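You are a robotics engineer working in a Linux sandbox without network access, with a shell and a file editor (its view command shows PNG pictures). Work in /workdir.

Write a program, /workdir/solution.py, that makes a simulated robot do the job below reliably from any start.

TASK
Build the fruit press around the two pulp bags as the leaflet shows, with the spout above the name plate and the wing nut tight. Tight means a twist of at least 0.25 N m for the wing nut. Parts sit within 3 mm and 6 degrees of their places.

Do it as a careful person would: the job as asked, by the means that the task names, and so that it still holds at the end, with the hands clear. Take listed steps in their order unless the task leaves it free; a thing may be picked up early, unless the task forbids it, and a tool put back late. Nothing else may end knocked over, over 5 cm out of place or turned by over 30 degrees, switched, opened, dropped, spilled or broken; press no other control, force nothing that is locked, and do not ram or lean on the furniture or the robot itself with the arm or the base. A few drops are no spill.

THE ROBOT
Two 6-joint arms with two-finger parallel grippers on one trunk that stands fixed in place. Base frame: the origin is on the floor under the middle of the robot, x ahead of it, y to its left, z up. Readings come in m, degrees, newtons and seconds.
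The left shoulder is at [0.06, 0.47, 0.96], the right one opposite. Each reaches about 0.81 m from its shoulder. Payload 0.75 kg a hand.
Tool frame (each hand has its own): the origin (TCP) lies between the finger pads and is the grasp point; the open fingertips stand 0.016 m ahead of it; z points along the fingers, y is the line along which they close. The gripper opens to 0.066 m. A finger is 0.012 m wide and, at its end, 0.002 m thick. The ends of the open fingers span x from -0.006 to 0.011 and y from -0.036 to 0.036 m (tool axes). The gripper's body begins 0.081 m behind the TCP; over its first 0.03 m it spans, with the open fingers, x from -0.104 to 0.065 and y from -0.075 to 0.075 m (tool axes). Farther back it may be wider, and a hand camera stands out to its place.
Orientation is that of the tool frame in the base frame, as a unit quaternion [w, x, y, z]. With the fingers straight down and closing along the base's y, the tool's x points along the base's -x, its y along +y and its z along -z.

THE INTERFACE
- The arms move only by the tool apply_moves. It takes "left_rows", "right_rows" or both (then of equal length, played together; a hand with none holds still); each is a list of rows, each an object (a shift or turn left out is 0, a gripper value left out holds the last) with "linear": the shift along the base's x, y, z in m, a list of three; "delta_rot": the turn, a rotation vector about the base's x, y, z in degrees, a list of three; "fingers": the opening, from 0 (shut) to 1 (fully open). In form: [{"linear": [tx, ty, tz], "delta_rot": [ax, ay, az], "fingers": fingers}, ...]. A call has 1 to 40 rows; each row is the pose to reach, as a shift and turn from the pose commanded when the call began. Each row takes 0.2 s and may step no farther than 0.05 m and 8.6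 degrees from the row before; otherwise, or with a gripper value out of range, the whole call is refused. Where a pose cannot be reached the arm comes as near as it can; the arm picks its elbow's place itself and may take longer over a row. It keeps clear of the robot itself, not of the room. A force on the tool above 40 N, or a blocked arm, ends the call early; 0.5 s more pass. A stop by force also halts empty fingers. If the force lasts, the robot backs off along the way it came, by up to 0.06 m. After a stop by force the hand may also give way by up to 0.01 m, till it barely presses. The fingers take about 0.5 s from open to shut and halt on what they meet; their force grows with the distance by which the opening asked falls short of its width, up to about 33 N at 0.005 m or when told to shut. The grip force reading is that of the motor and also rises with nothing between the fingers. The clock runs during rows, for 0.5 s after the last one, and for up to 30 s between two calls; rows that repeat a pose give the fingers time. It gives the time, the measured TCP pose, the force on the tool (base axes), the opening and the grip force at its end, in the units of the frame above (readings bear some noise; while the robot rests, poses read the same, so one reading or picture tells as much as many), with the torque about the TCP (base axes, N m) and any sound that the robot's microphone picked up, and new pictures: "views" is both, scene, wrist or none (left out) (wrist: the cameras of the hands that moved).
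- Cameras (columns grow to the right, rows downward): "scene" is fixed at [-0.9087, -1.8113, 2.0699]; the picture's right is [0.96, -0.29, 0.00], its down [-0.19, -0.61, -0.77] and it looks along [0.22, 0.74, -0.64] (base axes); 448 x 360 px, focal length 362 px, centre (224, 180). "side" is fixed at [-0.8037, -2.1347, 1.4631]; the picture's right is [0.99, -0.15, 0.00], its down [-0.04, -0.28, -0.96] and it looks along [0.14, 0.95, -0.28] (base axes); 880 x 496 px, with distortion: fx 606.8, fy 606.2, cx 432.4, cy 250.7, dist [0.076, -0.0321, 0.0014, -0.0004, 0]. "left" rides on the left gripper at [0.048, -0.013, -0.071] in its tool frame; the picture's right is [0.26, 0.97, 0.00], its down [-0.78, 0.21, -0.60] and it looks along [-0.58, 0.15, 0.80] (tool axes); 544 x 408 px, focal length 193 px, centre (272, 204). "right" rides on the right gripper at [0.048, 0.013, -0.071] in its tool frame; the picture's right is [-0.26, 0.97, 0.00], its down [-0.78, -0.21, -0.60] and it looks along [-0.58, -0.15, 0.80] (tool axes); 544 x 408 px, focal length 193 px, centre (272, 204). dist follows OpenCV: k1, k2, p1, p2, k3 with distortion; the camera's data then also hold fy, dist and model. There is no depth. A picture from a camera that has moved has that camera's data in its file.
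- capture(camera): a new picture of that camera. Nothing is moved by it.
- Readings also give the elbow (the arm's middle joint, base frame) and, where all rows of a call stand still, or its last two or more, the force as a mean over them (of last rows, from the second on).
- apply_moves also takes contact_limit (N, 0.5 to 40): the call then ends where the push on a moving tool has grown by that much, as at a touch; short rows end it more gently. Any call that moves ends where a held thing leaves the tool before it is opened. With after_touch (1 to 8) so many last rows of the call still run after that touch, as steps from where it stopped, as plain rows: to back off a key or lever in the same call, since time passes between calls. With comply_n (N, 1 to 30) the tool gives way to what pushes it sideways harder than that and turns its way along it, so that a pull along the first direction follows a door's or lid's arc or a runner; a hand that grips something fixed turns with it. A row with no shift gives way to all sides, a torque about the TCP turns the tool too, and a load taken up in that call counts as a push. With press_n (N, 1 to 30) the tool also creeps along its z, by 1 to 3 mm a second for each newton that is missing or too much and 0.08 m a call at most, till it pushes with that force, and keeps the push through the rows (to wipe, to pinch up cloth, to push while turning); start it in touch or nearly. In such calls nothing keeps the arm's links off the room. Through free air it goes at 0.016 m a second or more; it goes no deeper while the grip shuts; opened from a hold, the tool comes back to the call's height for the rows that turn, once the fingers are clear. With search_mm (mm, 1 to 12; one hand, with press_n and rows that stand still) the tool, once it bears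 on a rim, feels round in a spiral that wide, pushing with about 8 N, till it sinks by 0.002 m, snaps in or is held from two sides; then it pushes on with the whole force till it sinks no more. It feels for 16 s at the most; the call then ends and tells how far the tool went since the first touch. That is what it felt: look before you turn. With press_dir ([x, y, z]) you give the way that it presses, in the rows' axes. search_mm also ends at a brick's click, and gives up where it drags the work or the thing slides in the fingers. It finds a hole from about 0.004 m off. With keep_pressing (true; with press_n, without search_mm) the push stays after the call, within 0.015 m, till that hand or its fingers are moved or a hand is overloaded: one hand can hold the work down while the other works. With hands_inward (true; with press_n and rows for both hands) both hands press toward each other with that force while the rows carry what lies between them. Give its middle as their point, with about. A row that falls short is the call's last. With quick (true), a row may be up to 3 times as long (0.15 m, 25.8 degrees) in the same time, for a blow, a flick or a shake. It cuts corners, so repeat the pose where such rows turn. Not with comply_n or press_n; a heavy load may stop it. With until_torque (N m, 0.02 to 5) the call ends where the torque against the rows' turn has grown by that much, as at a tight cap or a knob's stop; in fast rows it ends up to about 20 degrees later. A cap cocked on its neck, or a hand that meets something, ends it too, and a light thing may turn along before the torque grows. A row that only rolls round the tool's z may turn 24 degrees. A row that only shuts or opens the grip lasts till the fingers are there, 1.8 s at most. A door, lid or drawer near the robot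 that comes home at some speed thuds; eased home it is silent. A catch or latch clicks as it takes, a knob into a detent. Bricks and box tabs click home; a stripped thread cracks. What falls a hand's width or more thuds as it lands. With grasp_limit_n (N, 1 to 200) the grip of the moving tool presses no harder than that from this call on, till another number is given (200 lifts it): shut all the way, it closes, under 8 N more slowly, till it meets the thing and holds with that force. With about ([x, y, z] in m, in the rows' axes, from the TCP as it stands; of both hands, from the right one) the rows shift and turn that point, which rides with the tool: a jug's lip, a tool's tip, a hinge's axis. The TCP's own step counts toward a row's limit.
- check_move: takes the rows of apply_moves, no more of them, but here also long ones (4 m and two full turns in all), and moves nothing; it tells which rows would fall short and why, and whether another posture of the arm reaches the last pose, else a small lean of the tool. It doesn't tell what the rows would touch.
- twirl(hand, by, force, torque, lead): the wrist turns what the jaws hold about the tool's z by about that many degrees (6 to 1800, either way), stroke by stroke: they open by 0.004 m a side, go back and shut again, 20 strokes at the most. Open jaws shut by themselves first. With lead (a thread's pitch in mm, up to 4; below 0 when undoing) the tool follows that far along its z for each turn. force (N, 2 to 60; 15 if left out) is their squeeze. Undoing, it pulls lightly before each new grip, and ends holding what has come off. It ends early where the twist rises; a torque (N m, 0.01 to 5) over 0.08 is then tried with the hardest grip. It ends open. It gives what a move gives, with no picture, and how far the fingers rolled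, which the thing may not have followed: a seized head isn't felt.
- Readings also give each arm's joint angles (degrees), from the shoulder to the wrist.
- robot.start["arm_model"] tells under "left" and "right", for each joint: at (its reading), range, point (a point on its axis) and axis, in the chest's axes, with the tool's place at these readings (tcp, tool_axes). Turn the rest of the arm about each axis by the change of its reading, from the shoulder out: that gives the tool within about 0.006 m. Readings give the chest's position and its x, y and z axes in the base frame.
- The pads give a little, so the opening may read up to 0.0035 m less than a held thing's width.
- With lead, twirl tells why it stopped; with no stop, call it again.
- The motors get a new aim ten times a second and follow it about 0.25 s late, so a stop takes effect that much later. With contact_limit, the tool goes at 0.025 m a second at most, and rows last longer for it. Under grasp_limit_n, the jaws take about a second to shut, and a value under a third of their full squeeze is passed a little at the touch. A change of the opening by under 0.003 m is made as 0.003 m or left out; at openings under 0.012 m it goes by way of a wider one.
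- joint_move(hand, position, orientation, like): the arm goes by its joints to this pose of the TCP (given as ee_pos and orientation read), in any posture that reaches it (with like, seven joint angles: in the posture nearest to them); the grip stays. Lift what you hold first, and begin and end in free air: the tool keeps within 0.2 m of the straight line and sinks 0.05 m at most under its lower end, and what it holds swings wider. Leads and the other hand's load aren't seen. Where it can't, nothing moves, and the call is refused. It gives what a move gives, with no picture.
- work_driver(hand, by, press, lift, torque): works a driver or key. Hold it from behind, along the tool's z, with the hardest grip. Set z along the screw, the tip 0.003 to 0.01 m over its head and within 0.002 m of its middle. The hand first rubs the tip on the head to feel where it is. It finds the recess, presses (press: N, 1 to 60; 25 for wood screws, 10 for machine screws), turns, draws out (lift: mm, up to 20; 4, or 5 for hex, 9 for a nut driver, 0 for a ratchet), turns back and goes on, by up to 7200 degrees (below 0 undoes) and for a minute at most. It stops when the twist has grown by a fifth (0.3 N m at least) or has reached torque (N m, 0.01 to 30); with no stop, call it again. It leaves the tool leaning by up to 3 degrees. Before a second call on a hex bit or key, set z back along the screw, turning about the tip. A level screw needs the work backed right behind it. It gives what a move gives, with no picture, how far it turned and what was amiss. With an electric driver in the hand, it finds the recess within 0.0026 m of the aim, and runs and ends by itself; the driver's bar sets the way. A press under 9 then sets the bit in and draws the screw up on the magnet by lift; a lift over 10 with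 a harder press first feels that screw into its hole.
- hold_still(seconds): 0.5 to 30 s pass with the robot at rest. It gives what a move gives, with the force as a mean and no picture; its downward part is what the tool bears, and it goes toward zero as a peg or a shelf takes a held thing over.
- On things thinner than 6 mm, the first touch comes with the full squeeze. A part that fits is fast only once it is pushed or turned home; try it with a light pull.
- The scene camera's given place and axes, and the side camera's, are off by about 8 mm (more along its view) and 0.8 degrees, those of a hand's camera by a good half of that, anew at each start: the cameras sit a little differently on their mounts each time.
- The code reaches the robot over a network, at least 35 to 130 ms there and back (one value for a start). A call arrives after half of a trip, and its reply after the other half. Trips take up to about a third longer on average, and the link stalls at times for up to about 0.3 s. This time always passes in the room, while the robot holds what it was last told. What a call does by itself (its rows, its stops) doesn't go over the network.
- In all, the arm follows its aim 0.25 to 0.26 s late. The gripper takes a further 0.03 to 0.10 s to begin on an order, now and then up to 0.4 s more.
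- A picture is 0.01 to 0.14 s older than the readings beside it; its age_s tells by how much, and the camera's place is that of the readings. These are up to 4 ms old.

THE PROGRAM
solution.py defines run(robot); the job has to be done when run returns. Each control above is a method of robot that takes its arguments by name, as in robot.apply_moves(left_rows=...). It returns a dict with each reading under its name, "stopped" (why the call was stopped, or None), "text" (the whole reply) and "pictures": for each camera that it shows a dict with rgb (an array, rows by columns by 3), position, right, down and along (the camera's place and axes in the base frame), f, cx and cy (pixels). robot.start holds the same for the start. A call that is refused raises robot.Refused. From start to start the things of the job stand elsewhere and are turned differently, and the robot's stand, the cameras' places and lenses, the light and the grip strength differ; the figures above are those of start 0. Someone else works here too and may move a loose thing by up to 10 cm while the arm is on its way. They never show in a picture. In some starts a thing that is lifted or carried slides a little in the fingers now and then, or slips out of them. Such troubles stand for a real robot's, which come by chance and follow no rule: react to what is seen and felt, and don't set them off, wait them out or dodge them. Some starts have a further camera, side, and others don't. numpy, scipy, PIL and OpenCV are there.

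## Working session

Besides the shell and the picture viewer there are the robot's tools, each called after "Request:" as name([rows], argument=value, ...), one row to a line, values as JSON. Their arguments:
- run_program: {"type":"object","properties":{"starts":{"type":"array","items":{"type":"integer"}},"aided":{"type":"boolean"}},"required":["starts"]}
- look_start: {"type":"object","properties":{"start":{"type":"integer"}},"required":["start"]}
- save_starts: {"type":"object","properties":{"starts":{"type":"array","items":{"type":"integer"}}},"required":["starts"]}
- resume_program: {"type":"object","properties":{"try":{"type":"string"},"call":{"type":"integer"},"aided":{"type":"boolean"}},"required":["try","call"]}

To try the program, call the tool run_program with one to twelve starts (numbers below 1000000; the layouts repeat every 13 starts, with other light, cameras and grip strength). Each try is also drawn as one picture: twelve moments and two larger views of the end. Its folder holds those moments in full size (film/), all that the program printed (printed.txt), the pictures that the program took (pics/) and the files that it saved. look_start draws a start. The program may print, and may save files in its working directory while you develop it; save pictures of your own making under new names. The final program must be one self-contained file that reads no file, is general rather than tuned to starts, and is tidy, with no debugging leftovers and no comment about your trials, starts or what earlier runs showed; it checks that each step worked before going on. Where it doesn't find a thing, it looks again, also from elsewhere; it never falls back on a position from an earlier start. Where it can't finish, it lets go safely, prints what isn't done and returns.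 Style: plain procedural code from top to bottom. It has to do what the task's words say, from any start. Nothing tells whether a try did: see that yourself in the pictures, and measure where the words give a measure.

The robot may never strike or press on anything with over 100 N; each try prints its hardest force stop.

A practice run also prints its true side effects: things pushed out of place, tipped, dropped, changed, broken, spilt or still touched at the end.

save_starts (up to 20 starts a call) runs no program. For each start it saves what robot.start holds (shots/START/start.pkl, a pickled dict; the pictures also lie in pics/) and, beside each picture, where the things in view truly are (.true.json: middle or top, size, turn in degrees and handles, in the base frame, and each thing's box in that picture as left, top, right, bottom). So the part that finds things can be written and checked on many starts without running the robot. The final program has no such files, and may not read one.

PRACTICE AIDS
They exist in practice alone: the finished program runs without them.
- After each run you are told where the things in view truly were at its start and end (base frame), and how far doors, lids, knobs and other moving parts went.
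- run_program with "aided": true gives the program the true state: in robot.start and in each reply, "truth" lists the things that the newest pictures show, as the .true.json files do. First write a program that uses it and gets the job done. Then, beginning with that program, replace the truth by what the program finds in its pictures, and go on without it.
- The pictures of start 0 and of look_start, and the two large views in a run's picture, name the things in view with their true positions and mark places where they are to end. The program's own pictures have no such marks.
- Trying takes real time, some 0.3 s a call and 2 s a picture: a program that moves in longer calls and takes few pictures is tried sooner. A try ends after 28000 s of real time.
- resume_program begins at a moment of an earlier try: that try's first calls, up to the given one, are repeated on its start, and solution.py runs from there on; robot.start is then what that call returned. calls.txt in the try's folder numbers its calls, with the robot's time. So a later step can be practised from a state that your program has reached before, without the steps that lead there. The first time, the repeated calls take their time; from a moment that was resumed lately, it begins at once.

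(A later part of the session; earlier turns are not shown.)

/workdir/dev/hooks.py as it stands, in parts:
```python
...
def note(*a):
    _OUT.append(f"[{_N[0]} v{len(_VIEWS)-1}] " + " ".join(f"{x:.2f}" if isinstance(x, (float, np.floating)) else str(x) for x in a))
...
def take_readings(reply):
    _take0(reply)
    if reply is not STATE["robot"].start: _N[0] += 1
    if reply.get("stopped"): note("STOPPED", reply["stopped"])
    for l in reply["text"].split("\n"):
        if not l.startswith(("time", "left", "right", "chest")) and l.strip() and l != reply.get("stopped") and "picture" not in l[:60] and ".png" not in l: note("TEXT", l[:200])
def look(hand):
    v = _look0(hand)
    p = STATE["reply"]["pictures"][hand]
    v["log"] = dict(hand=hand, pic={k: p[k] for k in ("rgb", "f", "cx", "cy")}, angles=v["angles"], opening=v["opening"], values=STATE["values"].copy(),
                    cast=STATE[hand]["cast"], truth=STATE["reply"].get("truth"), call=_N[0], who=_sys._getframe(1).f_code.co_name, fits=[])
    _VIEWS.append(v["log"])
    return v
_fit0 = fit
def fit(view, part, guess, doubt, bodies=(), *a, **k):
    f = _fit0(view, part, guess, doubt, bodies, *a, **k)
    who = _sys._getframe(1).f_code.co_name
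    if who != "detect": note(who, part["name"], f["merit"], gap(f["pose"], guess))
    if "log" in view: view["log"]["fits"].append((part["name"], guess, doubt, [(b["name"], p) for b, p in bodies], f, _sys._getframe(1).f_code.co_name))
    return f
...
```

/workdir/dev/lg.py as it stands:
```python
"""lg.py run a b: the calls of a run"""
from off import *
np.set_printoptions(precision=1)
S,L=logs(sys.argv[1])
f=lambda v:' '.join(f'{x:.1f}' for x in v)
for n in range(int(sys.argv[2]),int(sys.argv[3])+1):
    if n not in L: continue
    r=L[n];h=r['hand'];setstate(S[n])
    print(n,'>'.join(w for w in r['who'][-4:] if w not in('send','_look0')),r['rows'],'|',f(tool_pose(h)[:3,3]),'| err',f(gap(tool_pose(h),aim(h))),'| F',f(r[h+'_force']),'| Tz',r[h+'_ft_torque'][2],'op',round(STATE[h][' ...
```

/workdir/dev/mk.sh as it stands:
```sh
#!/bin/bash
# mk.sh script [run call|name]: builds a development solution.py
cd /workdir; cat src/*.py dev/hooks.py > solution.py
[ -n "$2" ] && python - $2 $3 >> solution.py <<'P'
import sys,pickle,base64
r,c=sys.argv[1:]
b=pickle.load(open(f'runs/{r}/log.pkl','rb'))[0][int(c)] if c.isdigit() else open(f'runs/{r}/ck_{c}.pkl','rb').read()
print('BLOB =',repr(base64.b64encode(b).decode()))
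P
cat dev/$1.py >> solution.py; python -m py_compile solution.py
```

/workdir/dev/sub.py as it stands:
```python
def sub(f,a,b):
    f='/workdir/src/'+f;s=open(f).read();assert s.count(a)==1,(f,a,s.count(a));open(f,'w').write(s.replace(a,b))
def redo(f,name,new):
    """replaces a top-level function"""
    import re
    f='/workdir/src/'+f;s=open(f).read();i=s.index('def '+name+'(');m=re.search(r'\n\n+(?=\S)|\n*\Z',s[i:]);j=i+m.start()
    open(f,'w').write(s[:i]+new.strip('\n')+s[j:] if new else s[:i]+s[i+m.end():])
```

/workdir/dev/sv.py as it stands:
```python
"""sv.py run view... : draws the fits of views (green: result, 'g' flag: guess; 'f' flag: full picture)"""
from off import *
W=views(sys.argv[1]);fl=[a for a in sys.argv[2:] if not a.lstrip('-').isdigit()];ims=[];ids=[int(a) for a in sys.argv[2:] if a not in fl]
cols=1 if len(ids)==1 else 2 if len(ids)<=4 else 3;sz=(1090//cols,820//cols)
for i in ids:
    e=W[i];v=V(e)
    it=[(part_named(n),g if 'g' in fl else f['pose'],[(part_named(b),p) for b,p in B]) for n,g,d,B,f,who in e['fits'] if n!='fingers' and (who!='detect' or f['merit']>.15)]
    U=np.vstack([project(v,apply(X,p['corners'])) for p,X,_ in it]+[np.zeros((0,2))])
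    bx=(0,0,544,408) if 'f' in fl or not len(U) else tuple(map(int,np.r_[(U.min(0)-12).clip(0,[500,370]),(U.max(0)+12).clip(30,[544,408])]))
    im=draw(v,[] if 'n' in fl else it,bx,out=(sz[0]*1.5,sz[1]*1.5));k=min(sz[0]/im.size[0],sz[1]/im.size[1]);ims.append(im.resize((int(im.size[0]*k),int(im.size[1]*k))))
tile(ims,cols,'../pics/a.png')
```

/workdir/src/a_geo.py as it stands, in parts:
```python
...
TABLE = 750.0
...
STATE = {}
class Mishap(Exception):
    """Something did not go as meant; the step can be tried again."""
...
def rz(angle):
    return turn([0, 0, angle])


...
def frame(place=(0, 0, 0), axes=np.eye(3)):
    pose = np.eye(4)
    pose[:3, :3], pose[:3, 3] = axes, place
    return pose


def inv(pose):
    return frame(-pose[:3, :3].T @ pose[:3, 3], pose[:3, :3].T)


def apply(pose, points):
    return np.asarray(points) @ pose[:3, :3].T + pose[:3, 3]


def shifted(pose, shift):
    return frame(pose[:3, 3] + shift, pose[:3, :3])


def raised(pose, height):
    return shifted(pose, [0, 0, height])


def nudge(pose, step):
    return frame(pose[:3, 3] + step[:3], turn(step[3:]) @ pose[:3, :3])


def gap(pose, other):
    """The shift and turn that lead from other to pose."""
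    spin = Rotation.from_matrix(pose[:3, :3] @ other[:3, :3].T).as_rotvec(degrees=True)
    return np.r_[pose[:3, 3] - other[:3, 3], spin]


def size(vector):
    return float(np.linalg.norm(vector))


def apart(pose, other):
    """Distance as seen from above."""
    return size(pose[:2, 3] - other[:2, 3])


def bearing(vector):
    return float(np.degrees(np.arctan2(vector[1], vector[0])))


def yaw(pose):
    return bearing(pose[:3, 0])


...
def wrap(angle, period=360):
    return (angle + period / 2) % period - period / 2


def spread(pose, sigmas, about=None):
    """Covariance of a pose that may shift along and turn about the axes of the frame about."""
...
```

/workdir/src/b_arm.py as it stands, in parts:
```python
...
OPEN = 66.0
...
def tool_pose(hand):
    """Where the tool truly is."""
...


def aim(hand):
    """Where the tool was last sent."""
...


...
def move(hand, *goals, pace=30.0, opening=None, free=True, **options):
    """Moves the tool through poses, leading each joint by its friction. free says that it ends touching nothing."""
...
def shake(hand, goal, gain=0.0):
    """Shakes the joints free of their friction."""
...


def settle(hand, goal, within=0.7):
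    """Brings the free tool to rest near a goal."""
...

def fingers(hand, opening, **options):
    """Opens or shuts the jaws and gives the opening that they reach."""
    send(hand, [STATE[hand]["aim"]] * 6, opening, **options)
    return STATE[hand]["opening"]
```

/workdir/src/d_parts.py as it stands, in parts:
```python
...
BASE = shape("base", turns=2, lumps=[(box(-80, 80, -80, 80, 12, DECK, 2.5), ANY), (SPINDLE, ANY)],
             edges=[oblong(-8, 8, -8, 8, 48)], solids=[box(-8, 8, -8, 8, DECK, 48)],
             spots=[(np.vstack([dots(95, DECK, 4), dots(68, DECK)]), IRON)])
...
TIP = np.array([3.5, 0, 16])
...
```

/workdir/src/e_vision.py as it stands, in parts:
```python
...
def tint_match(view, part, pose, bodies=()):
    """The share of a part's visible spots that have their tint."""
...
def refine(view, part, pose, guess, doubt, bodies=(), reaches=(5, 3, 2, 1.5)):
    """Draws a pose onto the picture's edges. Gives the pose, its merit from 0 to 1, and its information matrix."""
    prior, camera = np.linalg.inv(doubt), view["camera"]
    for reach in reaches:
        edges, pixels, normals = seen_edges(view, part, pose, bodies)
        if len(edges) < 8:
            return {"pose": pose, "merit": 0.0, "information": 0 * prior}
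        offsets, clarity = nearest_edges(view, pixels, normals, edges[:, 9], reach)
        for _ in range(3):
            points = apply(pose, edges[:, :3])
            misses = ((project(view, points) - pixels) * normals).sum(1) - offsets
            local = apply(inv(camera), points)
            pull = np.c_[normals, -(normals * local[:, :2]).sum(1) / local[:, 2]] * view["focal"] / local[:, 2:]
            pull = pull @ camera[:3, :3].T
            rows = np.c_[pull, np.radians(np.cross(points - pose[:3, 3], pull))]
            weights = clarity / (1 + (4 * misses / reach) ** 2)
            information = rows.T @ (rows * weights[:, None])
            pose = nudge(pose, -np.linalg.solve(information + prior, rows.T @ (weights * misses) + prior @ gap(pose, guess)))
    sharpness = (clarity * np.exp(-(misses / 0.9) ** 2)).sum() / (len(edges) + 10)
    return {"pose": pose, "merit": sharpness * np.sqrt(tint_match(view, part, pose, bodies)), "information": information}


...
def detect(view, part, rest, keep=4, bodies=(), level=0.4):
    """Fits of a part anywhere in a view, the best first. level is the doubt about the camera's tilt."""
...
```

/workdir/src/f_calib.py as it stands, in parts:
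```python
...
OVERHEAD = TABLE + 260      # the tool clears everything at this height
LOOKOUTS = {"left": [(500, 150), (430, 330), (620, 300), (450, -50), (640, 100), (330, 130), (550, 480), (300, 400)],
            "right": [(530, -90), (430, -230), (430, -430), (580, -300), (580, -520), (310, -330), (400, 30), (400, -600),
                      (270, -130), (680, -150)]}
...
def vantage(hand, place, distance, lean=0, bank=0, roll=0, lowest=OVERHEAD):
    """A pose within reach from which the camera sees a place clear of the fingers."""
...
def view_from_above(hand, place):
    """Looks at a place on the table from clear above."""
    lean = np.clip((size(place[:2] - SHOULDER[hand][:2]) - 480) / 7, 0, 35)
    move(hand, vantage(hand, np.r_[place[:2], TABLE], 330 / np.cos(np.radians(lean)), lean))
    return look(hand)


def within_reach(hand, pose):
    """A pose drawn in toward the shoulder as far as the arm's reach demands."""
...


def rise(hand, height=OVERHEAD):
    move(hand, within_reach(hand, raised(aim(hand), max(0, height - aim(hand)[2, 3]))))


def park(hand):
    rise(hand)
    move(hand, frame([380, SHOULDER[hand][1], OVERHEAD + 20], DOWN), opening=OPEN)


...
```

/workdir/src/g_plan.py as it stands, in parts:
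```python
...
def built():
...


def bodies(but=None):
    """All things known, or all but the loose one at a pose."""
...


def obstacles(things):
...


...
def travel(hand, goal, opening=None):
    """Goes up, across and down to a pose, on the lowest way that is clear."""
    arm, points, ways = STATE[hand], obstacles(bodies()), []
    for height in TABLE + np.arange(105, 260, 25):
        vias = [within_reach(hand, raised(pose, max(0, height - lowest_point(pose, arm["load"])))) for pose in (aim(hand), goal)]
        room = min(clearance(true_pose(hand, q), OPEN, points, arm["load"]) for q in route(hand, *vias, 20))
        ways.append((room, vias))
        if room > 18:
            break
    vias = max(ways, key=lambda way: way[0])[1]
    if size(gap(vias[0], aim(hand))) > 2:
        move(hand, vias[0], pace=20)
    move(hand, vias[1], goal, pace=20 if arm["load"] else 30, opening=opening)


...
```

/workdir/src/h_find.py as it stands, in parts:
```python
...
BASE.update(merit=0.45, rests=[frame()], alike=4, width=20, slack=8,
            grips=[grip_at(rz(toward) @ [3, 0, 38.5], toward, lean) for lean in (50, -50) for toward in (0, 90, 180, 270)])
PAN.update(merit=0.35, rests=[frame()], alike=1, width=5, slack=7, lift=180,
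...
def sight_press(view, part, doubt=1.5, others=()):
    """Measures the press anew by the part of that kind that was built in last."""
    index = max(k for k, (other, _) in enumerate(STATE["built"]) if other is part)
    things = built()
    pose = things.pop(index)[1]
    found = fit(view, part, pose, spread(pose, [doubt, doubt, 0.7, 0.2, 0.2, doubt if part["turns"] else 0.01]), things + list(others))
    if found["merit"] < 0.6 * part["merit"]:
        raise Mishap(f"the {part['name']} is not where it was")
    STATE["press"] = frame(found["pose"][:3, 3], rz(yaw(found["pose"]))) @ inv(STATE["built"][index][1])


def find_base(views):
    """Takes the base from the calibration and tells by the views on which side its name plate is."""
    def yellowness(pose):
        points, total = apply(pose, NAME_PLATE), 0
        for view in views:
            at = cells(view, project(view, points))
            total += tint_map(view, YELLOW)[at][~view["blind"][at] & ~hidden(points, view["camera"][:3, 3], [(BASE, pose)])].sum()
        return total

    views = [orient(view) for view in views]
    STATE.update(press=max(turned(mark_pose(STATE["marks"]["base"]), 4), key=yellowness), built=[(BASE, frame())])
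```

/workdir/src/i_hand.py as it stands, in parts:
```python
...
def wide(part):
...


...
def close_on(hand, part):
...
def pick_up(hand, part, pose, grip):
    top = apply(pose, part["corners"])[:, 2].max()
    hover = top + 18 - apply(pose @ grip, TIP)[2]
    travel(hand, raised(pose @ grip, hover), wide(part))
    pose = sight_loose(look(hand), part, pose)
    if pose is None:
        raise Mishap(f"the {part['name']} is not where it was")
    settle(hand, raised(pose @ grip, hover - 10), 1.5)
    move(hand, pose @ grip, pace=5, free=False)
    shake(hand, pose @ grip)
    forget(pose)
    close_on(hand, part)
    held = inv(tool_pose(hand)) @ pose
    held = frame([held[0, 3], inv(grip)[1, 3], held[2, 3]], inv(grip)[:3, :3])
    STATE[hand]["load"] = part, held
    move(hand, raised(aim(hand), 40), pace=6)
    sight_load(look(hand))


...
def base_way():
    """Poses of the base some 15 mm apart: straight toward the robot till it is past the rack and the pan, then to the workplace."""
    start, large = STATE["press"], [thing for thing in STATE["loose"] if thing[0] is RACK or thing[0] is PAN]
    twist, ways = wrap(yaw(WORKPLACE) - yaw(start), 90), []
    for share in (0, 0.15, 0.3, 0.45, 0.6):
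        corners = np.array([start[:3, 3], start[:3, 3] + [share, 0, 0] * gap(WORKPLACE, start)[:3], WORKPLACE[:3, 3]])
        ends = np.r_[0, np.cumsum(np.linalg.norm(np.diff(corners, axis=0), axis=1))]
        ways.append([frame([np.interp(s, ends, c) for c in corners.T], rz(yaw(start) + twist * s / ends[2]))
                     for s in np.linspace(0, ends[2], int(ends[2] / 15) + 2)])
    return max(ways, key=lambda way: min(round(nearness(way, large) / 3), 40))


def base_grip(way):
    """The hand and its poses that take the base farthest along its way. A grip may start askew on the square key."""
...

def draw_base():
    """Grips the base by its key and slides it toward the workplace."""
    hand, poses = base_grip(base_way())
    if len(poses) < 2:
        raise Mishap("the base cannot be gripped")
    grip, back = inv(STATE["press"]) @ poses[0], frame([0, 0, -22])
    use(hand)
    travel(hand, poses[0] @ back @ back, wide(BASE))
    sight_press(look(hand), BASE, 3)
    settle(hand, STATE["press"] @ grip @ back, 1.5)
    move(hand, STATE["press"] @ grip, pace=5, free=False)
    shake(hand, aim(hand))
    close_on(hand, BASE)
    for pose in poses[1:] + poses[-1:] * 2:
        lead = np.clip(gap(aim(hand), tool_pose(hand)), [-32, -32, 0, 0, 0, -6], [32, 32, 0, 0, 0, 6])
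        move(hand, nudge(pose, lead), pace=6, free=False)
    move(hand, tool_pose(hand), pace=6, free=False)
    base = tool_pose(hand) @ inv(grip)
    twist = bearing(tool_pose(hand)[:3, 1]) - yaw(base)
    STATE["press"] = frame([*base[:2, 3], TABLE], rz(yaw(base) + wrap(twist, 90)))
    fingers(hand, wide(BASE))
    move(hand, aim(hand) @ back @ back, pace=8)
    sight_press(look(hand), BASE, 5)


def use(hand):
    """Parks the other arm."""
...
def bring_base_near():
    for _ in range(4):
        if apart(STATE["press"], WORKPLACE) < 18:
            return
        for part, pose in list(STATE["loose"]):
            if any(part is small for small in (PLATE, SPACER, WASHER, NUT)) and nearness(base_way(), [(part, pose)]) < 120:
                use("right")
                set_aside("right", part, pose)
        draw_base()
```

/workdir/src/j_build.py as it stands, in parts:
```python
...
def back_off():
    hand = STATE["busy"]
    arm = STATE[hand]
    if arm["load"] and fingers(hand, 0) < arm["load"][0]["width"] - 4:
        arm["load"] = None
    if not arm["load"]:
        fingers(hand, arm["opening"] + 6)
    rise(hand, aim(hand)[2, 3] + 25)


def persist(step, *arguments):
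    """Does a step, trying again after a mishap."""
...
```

View /workdir/pics/a.png

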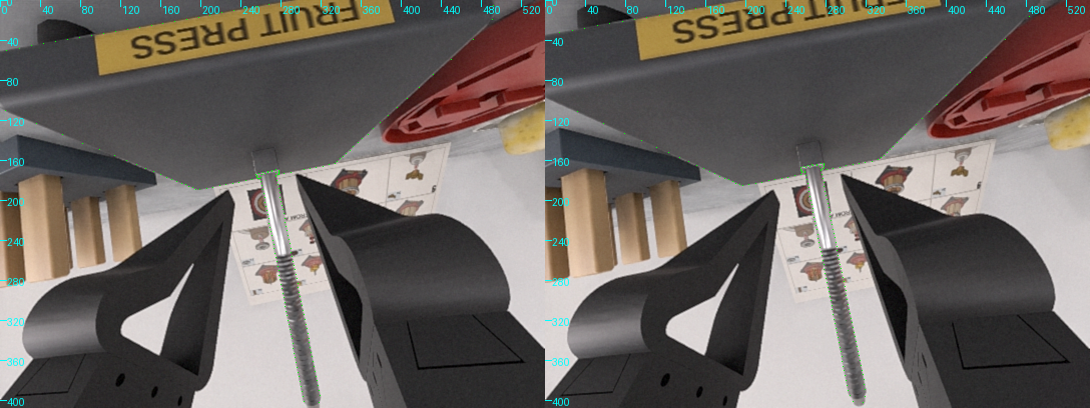

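```bash
cd /workdir/dev && python - <<'E'
from sub import *
sub('e_vision.py','''    sharpness = (clarity * np.exp(-(misses / 0.9) ** 2)).sum() / (len(edges) + 10)
    return {"pose": pose, "merit": sharpness * np.sqrt(tint_match(view, part, pose, bodies)), "information": information}''',
'''    sharpness = (clarity * np.exp(-misses ** 2 / (0.75 + (0.4 * view["focal"] / local[:, 2]) ** 2))).sum() / (len(edges) + 10)
    merit = sharpness * np.sqrt(tint_match(view, part, pose, bodies))
    return {"pose": pose, "merit": merit, "sharpness": sharpness, "information": information}''')
sub('e_vision.py','"merit": 0.0, ','"merit": 0.0, "sharpness": 0.0, ')
sub('h_find.py','''found["merit"] < 0.6 * part["merit"]''','''found["sharpness"] < 0.3''')
s=open('hooks.py').read().replace('f["merit"], gap','f["merit"], f["sharpness"], gap');open('hooks.py','w').write(s)
E
python lg.py 011_start0 100 108; ./mk.sh s3 011_start0 106
```

```text
100 set_aside>pick_up>move 13 | 394.3 -195.5 808.4 | err 0.4 0.7 0.5 0.1 -0.1 0.1 | F 4.1 3.9 -1.9 | Tz -0.03 op 36.5
101 set_aside>pick_up>look>look 1 | 394.4 -195.5 808.4 | err 0.5 0.7 0.5 0.1 -0.1 0.1 | F 2.6 1.1 -1.6 | Tz -0.02 op 36.5
102 set_aside>travel>move 9 | 393.3 -195.8 874.6 | err -0.6 0.4 0.9 0.1 -0.1 0.1 | F 1.9 1.2 -1.4 | Tz -0.08 op 36.5
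103 set_aside>travel>move 22 | 380.3 -501.6 861.5 | err 3.2 -0.9 5.4 -0.3 -0.5 0.0 | F 0.8 -0.1 2.0 | Tz 0.03 op 36.5
104 set_aside>travel>move 8 | 379.1 -501.2 782.8 | err -2.1 -1.6 -0.3 0.2 0.6 -0.2 | F -2.6 0.5 -2.3 | Tz -0.07 op 36.5
105 bring_base_near>set_aside>move 10 | 381.7 -502.0 769.2 | err 0.5 -2.3 2.1 -0.3 0.1 -0.3 | F -2.5 -0.3 6.1 | Tz 0.0 op 36.3
106 set_aside>let_go>fingers 6 | 384.5 -501.7 769.3 | err 3.3 -2.0 2.2 -0.3 -0.7 -0.5 | F 1.6 -0.1 0.7 | Tz 0.01 op 54.3
107 bring_base_near>set_aside>move 10 | 383.3 -501.2 810.4 | err 2.2 -1.5 2.3 -0.1 -0.4 -0.2 | F -1.3 0.4 -0.1 | Tz -0.06 op 54.3
108 draw_base>travel>move 9 | 382.2 -499.9 872.2 | err 1.0 -0.3 1.1 -0.0 -0.3 -0.2 | F 1.0 -0.3 -0.7 | Tz 0.0 op 54.3
```

```bash
cd /workdir/dev && tail -1 ../runs/011_start0/calls.txt; ./mk.sh s3 011_start0 107
```

```text
118 330.7 s apply_moves
```

Request:
resume_program(try="011_start0", call=107, aided=true)

```text
start 0: the program ran to its end; ended at 369 s after 26 calls; force stops 1, the hardest at 40 N; side effects: none; picture: runs/012_start0/film.png
truly, at the start (base frame, m): press base middle [0.547, 0.023, 0.851], turned -88.0 degrees; juice pan middle [0.541, 0.205, 0.763], turned -86.0 degrees; pulp bag middle [0.634, 0.364, 0.781], turned -2.0 degrees; pulp bag middle [0.636, 0.424, 0.781], turned -2.0 degrees; basket stave middle [0.557, -0.141, 0.798], turned -71.0 degrees; basket stave middle [0.574, -0.19, 0.798], turned -71.0 degrees; basket stave middle [0.591, -0.239, 0.798], turned -71.0 degrees; basket stave middle [0.607, -0.288, 0.798], turned -71.0 degrees; basket stave middle [0.611, -0.123, 0.798], turned -71.0 degrees; basket stave middle [0.627, -0.172, 0.798], turned -71.0 degrees; basket stave middle [0.644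, -0.221, 0.798], turned -71.0 degrees; basket stave middle [0.66, -0.271, 0.798], turned -71.0 degrees; basket hoop middle [0.46, 0.425, 0.758], turned -72.0 degrees; pressing plate middle [0.496, -0.42, 0.765], turned -75.0 degrees; spacer block middle [0.484, -0.102, 0.759], turned -88.0 degrees; spacer block middle [0.484, -0.171, 0.759], turned -106.0 degrees
truly, at the end (base frame, m): press base middle [0.47, -0.017, 0.851], turned -97.0 degrees; juice pan middle [0.541, 0.205, 0.763], turned -86.0 degrees; pulp bag middle [0.634, 0.364, 0.781], turned -2.0 degrees; pulp bag middle [0.636, 0.424, 0.781], turned -2.0 degrees; basket stave middle [0.555, -0.151, 0.798], turned -69.0 degrees; basket stave middle [0.574, -0.2, 0.798], turned -69.0 degrees; basket stave middle [0.593, -0.248, 0.798], turned -69.0 degrees; basket stave middle [0.612, -0.297, 0.798], turned -69.0 degrees; basket stave middle [0.607, -0.131, 0.798], turned -69.0 degrees; basket stave middle [0.626, -0.18, 0.798], turned -69.0 degrees; basket stave middle [0.645, -0.228, 0.798], turned -69.0 degrees; basket stave middle [0.664, -0.277, 0.798], turned -68.0 degrees; basket hoop middle [0.46, 0.425, 0.758], turned -72.0 degrees; pressing plate middle [0.496, -0.42, 0.765], turned -75.0 degrees; spacer block middle [0.27, -0.361, 0.759], turned -154.0 degrees; spacer block middle [0.27, -0.52, 0.759], turned -152.0 degrees
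RuntimeError: stopped in row 13 (right hand): the force on the tool passed its limit at 40 N (the readings are from after the stop); the commanded pos
```

```bash
cd /workdir/dev && grep -v "^ " ../runs/012_start0/notes.txt | cut -c1-250; python lg.py 012_start0 112 133 1
```

```text
[111 v0] sight_press base 0.23 0.76 [-1.  -0.8  0.7  0.  -0.  -0.1]
[127 v0] STOPPED stopped in row 6 (right hand): the held thing left the tool; the commanded pose is now the measured one
[127 v0] MISHAP stopped in row 6 (right hand): the held thing left the tool; the commanded pose is now the measured one
[131 v0] STOPPED stopped in row 13 (right hand): the force on the tool passed its limit at 40 N (the readings are from after the stop); the commanded pose is now the measured one
[131 v0] TEXT stops so far: 1, the hardest at 40 N
[131 v0] MISHAP stopped in row 13 (right hand): the force on the tool passed its limit at 40 N (the readings are from after the stop); the commanded pose is now the measured one
[132 v0] TEXT stops so far: 1, the hardest at 40 N
[133 v0] TEXT stops so far: 1, the hardest at 40 N
[133 v0] Traceback (most recent call last):
RuntimeError: stopped in row 13 (right hand): the force on the tool passed its limit at 40 N (the readings are from after the stop); the commanded pose is now the measured one

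[133 v0] real 37.67 cpu 2.33
112 draw_base>settle>move 7 | 523.7 20.1 816.9 | err 1.3 1.0 0.6 0.0 -0.2 -0.1 | F -1.4 -1.0 0.5 | Tz 0.05 op 35.6 | dq 0.0 0.3 -0.6 -0.1 0.2 -0.1 q [ 56  57  57 -59  38  82]
113 draw_base>settle>shake 13 | 520.8 19.0 810.3 | err -1.7 -0.2 -6.1 -0.1 0.6 0.0 | F -0.8 -3.5 -0.4 | Tz -0.01 op 35.6 | dq 0.0 0.5 0.0 0.5 -0.2 -0.2 q [ 56  57  58 -58  38  82]
114 draw_base>settle>shake 13 | 522.6 18.9 816.4 | err 0.2 -0.2 0.1 -0.4 -0.0 -0.1 | F -0.1 0.1 -0.9 | Tz -0.03 op 35.6 | dq 0.0 0.2 -0.4 0.2 0.5 -0.5 q [ 56  57  58 -59  38  81]
115 bring_base_near>draw_base>move 10 | 541.9 22.7 807.6 | err 3.0 0.1 5.4 0.4 -0.7 -0.1 | F 1.8 2.2 -0.1 | Tz -0.04 op 35.6 | dq -0.1 -0.3 -0.1 -0.7 -0.1 0.5 q [ 55  61  51 -57  38  79]
116 bring_base_near>draw_base>shake 13 | 540.6 23.6 805.6 | err 1.7 0.9 3.4 0.3 -0.8 -0.1 | F 1.1 2.6 -1.4 | Tz 0.04 op 35.6 | dq 0.0 -0.0 -0.2 -1.1 -0.0 0.9 q [ 55  61  51 -58  38  79]
117 draw_base>close_on>fingers 6 | 540.7 23.0 805.5 | err 1.8 0.4 3.3 0.4 -0.5 -0.4 | F 1.9 2.6 -0.8 | Tz -0.44 op 17.8 | dq -0.0 -0.0 -0.3 -0.6 0.2 0.8 q [ 55  61  51 -57  38  79]
118 bring_base_near>draw_base>move 8 | 532.3 15.9 805.8 | err 5.7 1.3 4.4 1.4 -0.8 -0.1 | F 8.3 9.1 -0.4 | Tz -0.48 op 16.7 | dq -0.4 0.0 -0.4 -1.0 -0.9 1.2 q [ 55  59  57 -61  37  85]
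119 bring_base_near>draw_base>move 8 | 518.3 5.8 805.9 | err 7.0 0.5 4.5 0.3 -1.1 0.6 | F 12.0 8.4 -0.1 | Tz 0.06 op 15.8 | dq -0.5 0.1 -0.5 -1.4 -0.8 0.2 q [ 56  56  63 -65  38  91]
120 bring_base_near>draw_base>move 8 | 507.7 -2.7 806.5 | err 9.4 -0.4 5.0 0.3 -1.1 0.7 | F 10.1 6.2 0.8 | Tz 0.35 op 15.8 | dq -0.8 0.0 -0.5 -1.5 -1.0 0.0 q [ 57  54  66 -67  40  95]
121 bring_base_near>draw_base>move 8 | 495.7 -11.3 807.0 | err 11.2 -1.5 5.6 0.4 -1.0 0.6 | F 12.4 7.4 0.1 | Tz 0.49 op 15.8 | dq -1.1 -0.1 -0.5 -1.3 -1.1 -0.3 q [ 58  52  70 -68  41  99]
122 bring_base_near>draw_base>move 8 | 483.9 -19.5 807.2 | err 12.7 -2.4 5.8 0.3 -1.3 0.5 | F 12.0 8.3 0.1 | Tz 0.52 op 15.8 | dq -1.2 -0.0 -0.4 -1.8 -1.0 0.0 q [ 59  51  74 -70  42 103]
123 bring_base_near>draw_base>move 8 | 472.7 -28.0 807.7 | err 14.6 -3.3 6.3 0.5 -1.4 0.3 | F 14.0 13.4 -5.7 | Tz 0.19 op 15.8 | dq -1.4 -0.1 -0.3 -2.1 -1.0 0.4 q [ 60  49  77 -71  44 107]
124 bring_base_near>draw_base>move 8 | 460.6 -35.3 808.1 | err 15.8 -3.3 6.6 0.2 -1.4 0.4 | F 14.3 10.8 -6.2 | Tz 0.27 op 15.8 | dq -1.6 -0.1 -0.6 -2.0 -0.9 -0.2 q [ 61  48  80 -71  45 109]
125 bring_base_near>draw_base>move 8 | 447.7 -42.7 808.4 | err 15.7 -2.1 6.9 0.5 -1.4 0.3 | F 14.8 9.5 -5.7 | Tz 0.46 op 16.1 | dq -1.5 -0.1 -0.6 -2.1 -0.9 0.2 q [ 62  46  83 -72  46 113]
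126 bring_base_near>draw_base>move 8 | 435.9 -49.7 809.0 | err 15.1 0.4 7.5 0.4 -1.4 0.6 | F 16.2 13.8 -6.5 | Tz 0.27 op 16.1 | dq -1.4 0.0 -1.0 -1.9 -0.8 -0.3 q [ 63  45  86 -72  48 115]
127 bring_base_near>draw_base>move 8 | 409.9 -59.4 804.6 | err 0.0 0.0 0.0 0.0 0.0 0.0 | F 0.4 0.8 -0.2 | Tz 0.05 op 0.0 | dq 0.0 0.0 0.0 0.0 0.0 0.0 q [ 65  43  90 -71  50 119]
128 persist>back_off>fingers 6 | 409.9 -59.6 804.9 | err 0.1 -0.2 0.3 -0.2 0.0 -0.2 | F -0.1 -1.6 -2.3 | Tz 0.0 op 5.9 | dq 0.0 0.1 -0.2 0.3 0.3 -0.3 q [ 66  43  89 -70  50 119]
129 back_off>rise>move 6 | 409.8 -57.5 832.0 | err -0.0 1.9 2.4 0.1 0.2 -0.0 | F 0.7 0.9 -2.2 | Tz 0.01 op 5.9 | dq 0.0 -0.1 -0.5 0.7 0.2 -0.9 q [ 66  40  89 -68  51 115]
130 draw_base>travel>move 7 | 410.7 -56.9 871.0 | err 0.8 2.5 3.1 0.3 -0.2 0.2 | F 0.8 1.5 -0.9 | Tz 0.0 op 5.9 | dq 0.0 -0.1 -0.4 -0.0 0.0 -0.2 q [ 66  35  89 -65  53 110]
131 draw_base>travel>move 15 | 504.1 9.2 863.9 | err 0.0 0.0 0.0 0.0 0.0 0.0 | F -2.3 -2.4 1.8 | Tz 0.06 op 36.5 | dq 0.0 0.0 0.0 0.0 0.0 0.0 q [ 57  49  64 -58  42  81]
132 persist>back_off>fingers 6 | 503.6 9.7 863.6 | err -0.5 0.5 -0.3 0.2 0.3 -0.0 | F -0.1 2.6 -2.0 | Tz -0.05 op 42.5 | dq -0.0 -0.0 -0.0 0.4 -0.1 -0.1 q [ 57  49  64 -58  41  81]
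133 back_off>rise>move 6 | 505.0 10.7 893.4 | err 0.8 1.5 4.5 0.9 -0.3 -0.0 | F 0.5 0.1 -1.7 | Tz -0.03 op 42.5 | dq -0.0 -0.3 -0.0 -0.2 -0.4 0.6 q [ 57  46  63 -56  43  78]
```

```bash
cd /workdir/dev && python - <<'E'
from sub import *
sub('h_find.py','[3, 0, 38.5]','[6, 0, 38]')
sub('i_hand.py','''        lead = np.clip(gap(aim(hand), tool_pose(hand)), [-32, -32, 0, 0, 0, -6], [32, 32, 0, 0, 0, 6])
        move(hand, nudge(pose, lead), pace=6, free=False)
''','''        lead = np.clip(gap(aim(hand), tool_pose(hand)), [-32, -32, -7, 0, 0, -4], [32, 32, 0, 0, 0, 4])
        move(hand, nudge(pose, lead), pace=8, free=False)
        v = look(hand); B = v["tool"] @ inv(grip); B = frame([*B[:2, 3], TABLE], rz(yaw(B))); f = _fit0(v, BASE, B, spread(B, [4, 4, 2, .5, .5, 5])); note("creep", f["sharpness"], apply(inv(f["pose"]) @ v["tool"], TIP), bearing(v["tool"][:3, 1]) - yaw(f["pose"]), STATE["reply"][hand + "_finger_force"])
''')
s=open('hooks.py').read().replace('"right", "chest"','"right", "chest", "stops so far"');open('hooks.py','w').write(s)
E
./mk.sh s3 011_start0 107
```

```text
(no output)
```

Request:
resume_program(try="011_start0", call=107, aided=true)

```text
start 0: the program ran to its end; ended at 379 s after 35 calls; force stops 1, the hardest at 40 N; side effects: none; picture: runs/013_start0/film.png
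truly, at the start (base frame, m): press base middle [0.547, 0.023, 0.851], turned -88.0 degrees; juice pan middle [0.541, 0.205, 0.763], turned -86.0 degrees; pulp bag middle [0.634, 0.364, 0.781], turned -2.0 degrees; pulp bag middle [0.636, 0.424, 0.781], turned -2.0 degrees; basket stave middle [0.557, -0.141, 0.798], turned -71.0 degrees; basket stave middle [0.574, -0.19, 0.798], turned -71.0 degrees; basket stave middle [0.591, -0.239, 0.798], turned -71.0 degrees; basket stave middle [0.607, -0.288, 0.798], turned -71.0 degrees; basket stave middle [0.611, -0.123, 0.798], turned -71.0 degrees; basket stave middle [0.627, -0.172, 0.798], turned -71.0 degrees; basket stave middle [0.644, -0.221, 0.798], turned -71.0 degrees; basket stave middle [0.66, -0.271, 0.798], turned -71.0 degrees; basket hoop middle [0.46, 0.425, 0.758], turned -72.0 degrees; pressing plate middle [0.496, -0.42, 0.765], turned -75.0 degrees; spacer block middle [0.484, -0.102, 0.759], turned -88.0 degrees; spacer block middle [0.484, -0.171, 0.759], turned -106.0 degrees
truly, at the end (base frame, m): press base middle [0.477, -0.016, 0.851], turned -96.0 degrees; juice pan middle [0.541, 0.205, 0.763], turned -86.0 degrees; pulp bag middle [0.634, 0.364, 0.781], turned -2.0 degrees; pulp bag middle [0.636, 0.424, 0.781], turned -2.0 degrees; basket stave middle [0.556, -0.146, 0.798], turned -70.0 degrees; basket stave middle [0.574, -0.195, 0.798], turned -70.0 degrees; basket stave middle [0.591, -0.244, 0.798], turned -70.0 degrees; basket stave middle [0.609, -0.293, 0.798], turned -70.0 degrees; basket stave middle [0.609, -0.127, 0.798], turned -70.0 degrees; basket stave middle [0.627, -0.176, 0.798], turned -70.0 degrees; basket stave middle [0.644, -0.225, 0.798], turned -70.0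 degrees; basket stave middle [0.662, -0.274, 0.798], turned -70.0 degrees; basket hoop middle [0.46, 0.425, 0.758], turned -72.0 degrees; pressing plate middle [0.496, -0.42, 0.765], turned -75.0 degrees; spacer block middle [0.27, -0.361, 0.759], turned -154.0 degrees; spacer block middle [0.27, -0.52, 0.759], turned -152.0 degrees
RuntimeError: stopped in row 13 (right hand): the force on the tool passed its limit at 40 N (the readings are from after the stop); the commanded pos
```

```bash
cd /workdir/dev && grep -v "^ " ../runs/013_start0/notes.txt | cut -c1-120 | head -14; python sv.py 013_start0 1 4 7 9 f
```

```text
[111 v0] sight_press base 0.22 0.75 [-0.8 -0.7  0.7  0.  -0.1 -0.2]
[121 v1] creep 0.79 [-7.6 -0.6 41.4] 276.37 32.90
[123 v2] creep 0.84 [-6.1 -0.2 41.6] 271.00 32.90
[125 v3] creep 0.82 [-4.8 -0.1 42. ] 270.37 32.70
[127 v4] creep 0.83 [-3.7  0.  42.4] 270.11 32.80
[129 v5] creep 0.82 [-2.8  0.  42.8] 270.15 32.60
[131 v6] creep 0.80 [-1.4  0.  43.4] 268.98 33.10
[133 v7] creep 0.79 [-1.1  0.3 43.8] 269.11 33.20
[135 v8] creep 0.65 [-0.3  1.4 42.7] -88.21 32.70
[136 v8] STOPPED stopped in row 5 (right hand): the held thing left the tool; the commanded pose is now the measured one
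[136 v8] MISHAP stopped in row 5 (right hand): the held thing left the tool; the commanded pose is now the measured one
[140 v8] STOPPED stopped in row 13 (right hand): the force on the tool passed its limit at 40 N (the readings are from a
[140 v8] MISHAP stopped in row 13 (right hand): the force on the tool passed its limit at 40 N (the readings are from af
[142 v8] Traceback (most recent call last):Traceback (most recent call last):
  File "/workdir/dev/sv.py", line 6, in <module>
    e=W[i];v=V(e)
      ~^^^
IndexError: list index out of range
```

```bash
cd /workdir/dev && python sv.py 013_start0 1 5 7 8 f
```

```text
(no output)
```

View /workdir/pics/a.png

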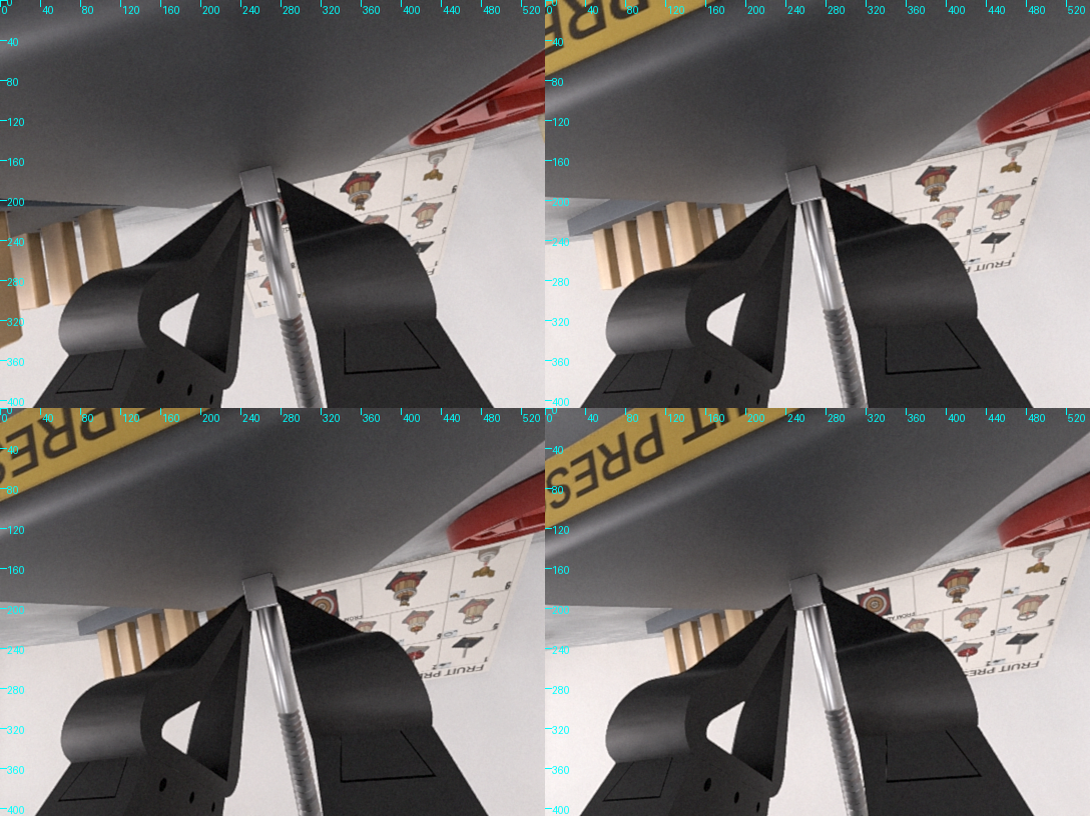

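```bash
cd /workdir/dev && python - <<'E'
from sub import *
redo('i_hand.py','draw_base','''
def draw_base():
    """Grips the base by its key and slides it a stage toward the workplace; the key would creep out of a longer grip."""
    hand, poses = base_grip(base_way())
    if len(poses) < 2:
        raise Mishap("the base cannot be gripped")
    grip, back = inv(STATE["press"]) @ poses[0], frame([0, 0, -22])
    use(hand)
    travel(hand, poses[0] @ back @ back, wide(BASE))
    sight_press(look(hand), BASE, 3)
    settle(hand, STATE["press"] @ grip @ back, 2)
    sink(hand, STATE["press"] @ grip)
    close_on(hand, BASE)
    for pose in poses[1:5] if len(poses) > 6 else poses[1:] + poses[-1:]:
        lead = np.clip(gap(aim(hand), tool_pose(hand)), [-32, -32, -7, 0, 0, -4], [32, 32, 0, 0, 0, 4])
        move(hand, nudge(pose, lead), pace=10, free=False)
    move(hand, tool_pose(hand), pace=10, free=False)
    base = tool_pose(hand) @ inv(grip)
    twist = bearing(tool_pose(hand)[:3, 1]) - yaw(base)
    STATE["press"] = frame([*base[:2, 3], TABLE], rz(yaw(base) + wrap(twist, 90)))
    fingers(hand, wide(BASE))
    move(hand, aim(hand) @ back @ back, pace=8)
    sight_press(look(hand), BASE, 5)
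''')
sub('i_hand.py','int(ends[2] / 15) + 2','int(ends[2] / 25) + 2')
sub('i_hand.py','some 15 mm apart','some 25 mm apart')
sub('i_hand.py','''    for _ in range(4):
        if apart(STATE''','''    for _ in range(8):
        if apart(STATE''')
sub('i_hand.py','''    move(hand, pose @ grip, pace=5, free=False)
    shake(hand, pose @ grip)
''','''    sink(hand, pose @ grip)
''')
sub('b_arm.py','''def fingers(''','''def sink(hand, goal):
    """Brings the tool the last bit to a goal at which it may touch something."""
    move(hand, goal, pace=5, free=False)
    shake(hand, goal)
    miss = gap(goal, tool_pose(hand))[:3]
    if size(miss) > 1.5:
        shake(hand, shifted(goal, miss.clip(-3, 3)))


def fingers(''')
sub('g_plan.py','''    arm, points, ways = STATE[hand], obstacles(bodies()), []
''','''    if size(gap(goal, aim(hand)) * [1, 1, 0, 1, 1, 1]) < 20:
        move(hand, goal, pace=10, opening=opening)
        return
    arm, points, ways = STATE[hand], obstacles(bodies()), []
''')
sub('f_calib.py','''    move(hand, vantage(hand, np.r_[place[:2], TABLE]''','''    rise(hand)
    move(hand, vantage(hand, np.r_[place[:2], TABLE]''')
sub('f_calib.py','''np.cos(np.radians(lean)), lean))
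''','''np.cos(np.radians(lean)), lean), opening=OPEN)
''')
redo('f_calib.py','rise','''
def rise(hand, height=OVERHEAD):
    if aim(hand)[2, 3] < height - 10:
        move(hand, within_reach(hand, raised(aim(hand), height - aim(hand)[2, 3])), pace=20)
''')
sub('h_find.py','''def find_base(views):''','''def find_press(hand):
    """Looks for the press again from above."""
    for place in [STATE["press"][:2, 3], *LOOKOUTS[hand]]:
        view = view_from_above(hand, np.array(place))
        fits = [fit(view, BASE, STATE["press"], spread(STATE["press"], [5, 5, 0.7, 0.2, 0.2, 4]), built()[1:])]
        if fits[0]["merit"] < BASE["merit"]:
            fits += detect(view, BASE, frame([0, 0, TABLE]), 2)
        found = max(fits, key=lambda found: found["merit"])
        if found["merit"] > 0.8 * BASE["merit"]:
            before = yaw(STATE["press"])
            STATE["press"] = frame([*found["pose"][:2, 3], TABLE], rz(before + wrap(yaw(found["pose"]) - before, 90)))
            return view
    raise RuntimeError("the base is not to be found")


def find_base(views):''')
sub('j_build.py','''    rise(hand, aim(hand)[2, 3] + 25)
''','''    rise(hand, aim(hand)[2, 3] + 25)
    if not arm["load"]:
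        find_press(hand)
''')
E
./mk.sh s3 011_start0 107
```

```text
(no output)
```

Request:
resume_program(try="011_start0", call=107, aided=true)

```text
start 0: the program ran to its end; ended at 763 s after 168 calls; force stops 0; side effects: none; picture: runs/014_start0/film.png
truly, at the start (base frame, m): press base middle [0.547, 0.023, 0.851], turned -88.0 degrees; juice pan middle [0.541, 0.205, 0.763], turned -86.0 degrees; pulp bag middle [0.634, 0.364, 0.781], turned -2.0 degrees; pulp bag middle [0.636, 0.424, 0.781], turned -2.0 degrees; basket stave middle [0.557, -0.141, 0.798], turned -71.0 degrees; basket stave middle [0.574, -0.19, 0.798], turned -71.0 degrees; basket stave middle [0.591, -0.239, 0.798], turned -71.0 degrees; basket stave middle [0.607, -0.288, 0.798], turned -71.0 degrees; basket stave middle [0.611, -0.123, 0.798], turned -71.0 degrees; basket stave middle [0.627, -0.172, 0.798], turned -71.0 degrees; basket stave middle [0.644, -0.221, 0.798], turned -71.0 degrees; basket stave middle [0.66, -0.271, 0.798], turned -71.0 degrees; basket hoop middle [0.46, 0.425, 0.758], turned -72.0 degrees; pressing plate middle [0.496, -0.42, 0.765], turned -75.0 degrees; spacer block middle [0.484, -0.102, 0.759], turned -88.0 degrees; spacer block middle [0.484, -0.171, 0.759], turned -106.0 degrees
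truly, at the end (base frame, m): press base middle [0.349, -0.132, 0.851], turned -105.0 degrees; juice pan middle [0.338, -0.129, 0.795], turned -104.0 degrees; pulp bag middle [0.373, -0.14, 0.826], turned -99.0 degrees; pulp bag middle [0.326, -0.131, 0.826], turned -103.0 degrees; basket stave middle [0.552, -0.162, 0.798], turned -65.0 degrees; basket stave middle [0.573, -0.209, 0.798], turned -66.0 degrees; basket stave middle [0.594, -0.257, 0.798], turned -66.0 degrees; basket stave middle [0.615, -0.305, 0.798], turned -66.0 degrees; basket stave middle [0.603, -0.14, 0.798], turned -66.0 degrees; basket stave middle [0.646, -0.235, 0.798], turned -66.0 degrees; basket stave middle [0.667, -0.283, 0.798], turned -66.0 degrees; basket hoop middle [0.46, 0.425, 0.758], turned -72.0 degrees; pressing plate middle [0.496, -0.42, 0.765], turned -75.0 degrees; spacer block middle [0.27, -0.361, 0.759], turned -154.0 degrees; spacer block middle [0.27, -0.52, 0.759], turned -152.0 degrees; thrust washer middle [0.364, -0.21, 0.754], turned -113.0 degrees
```

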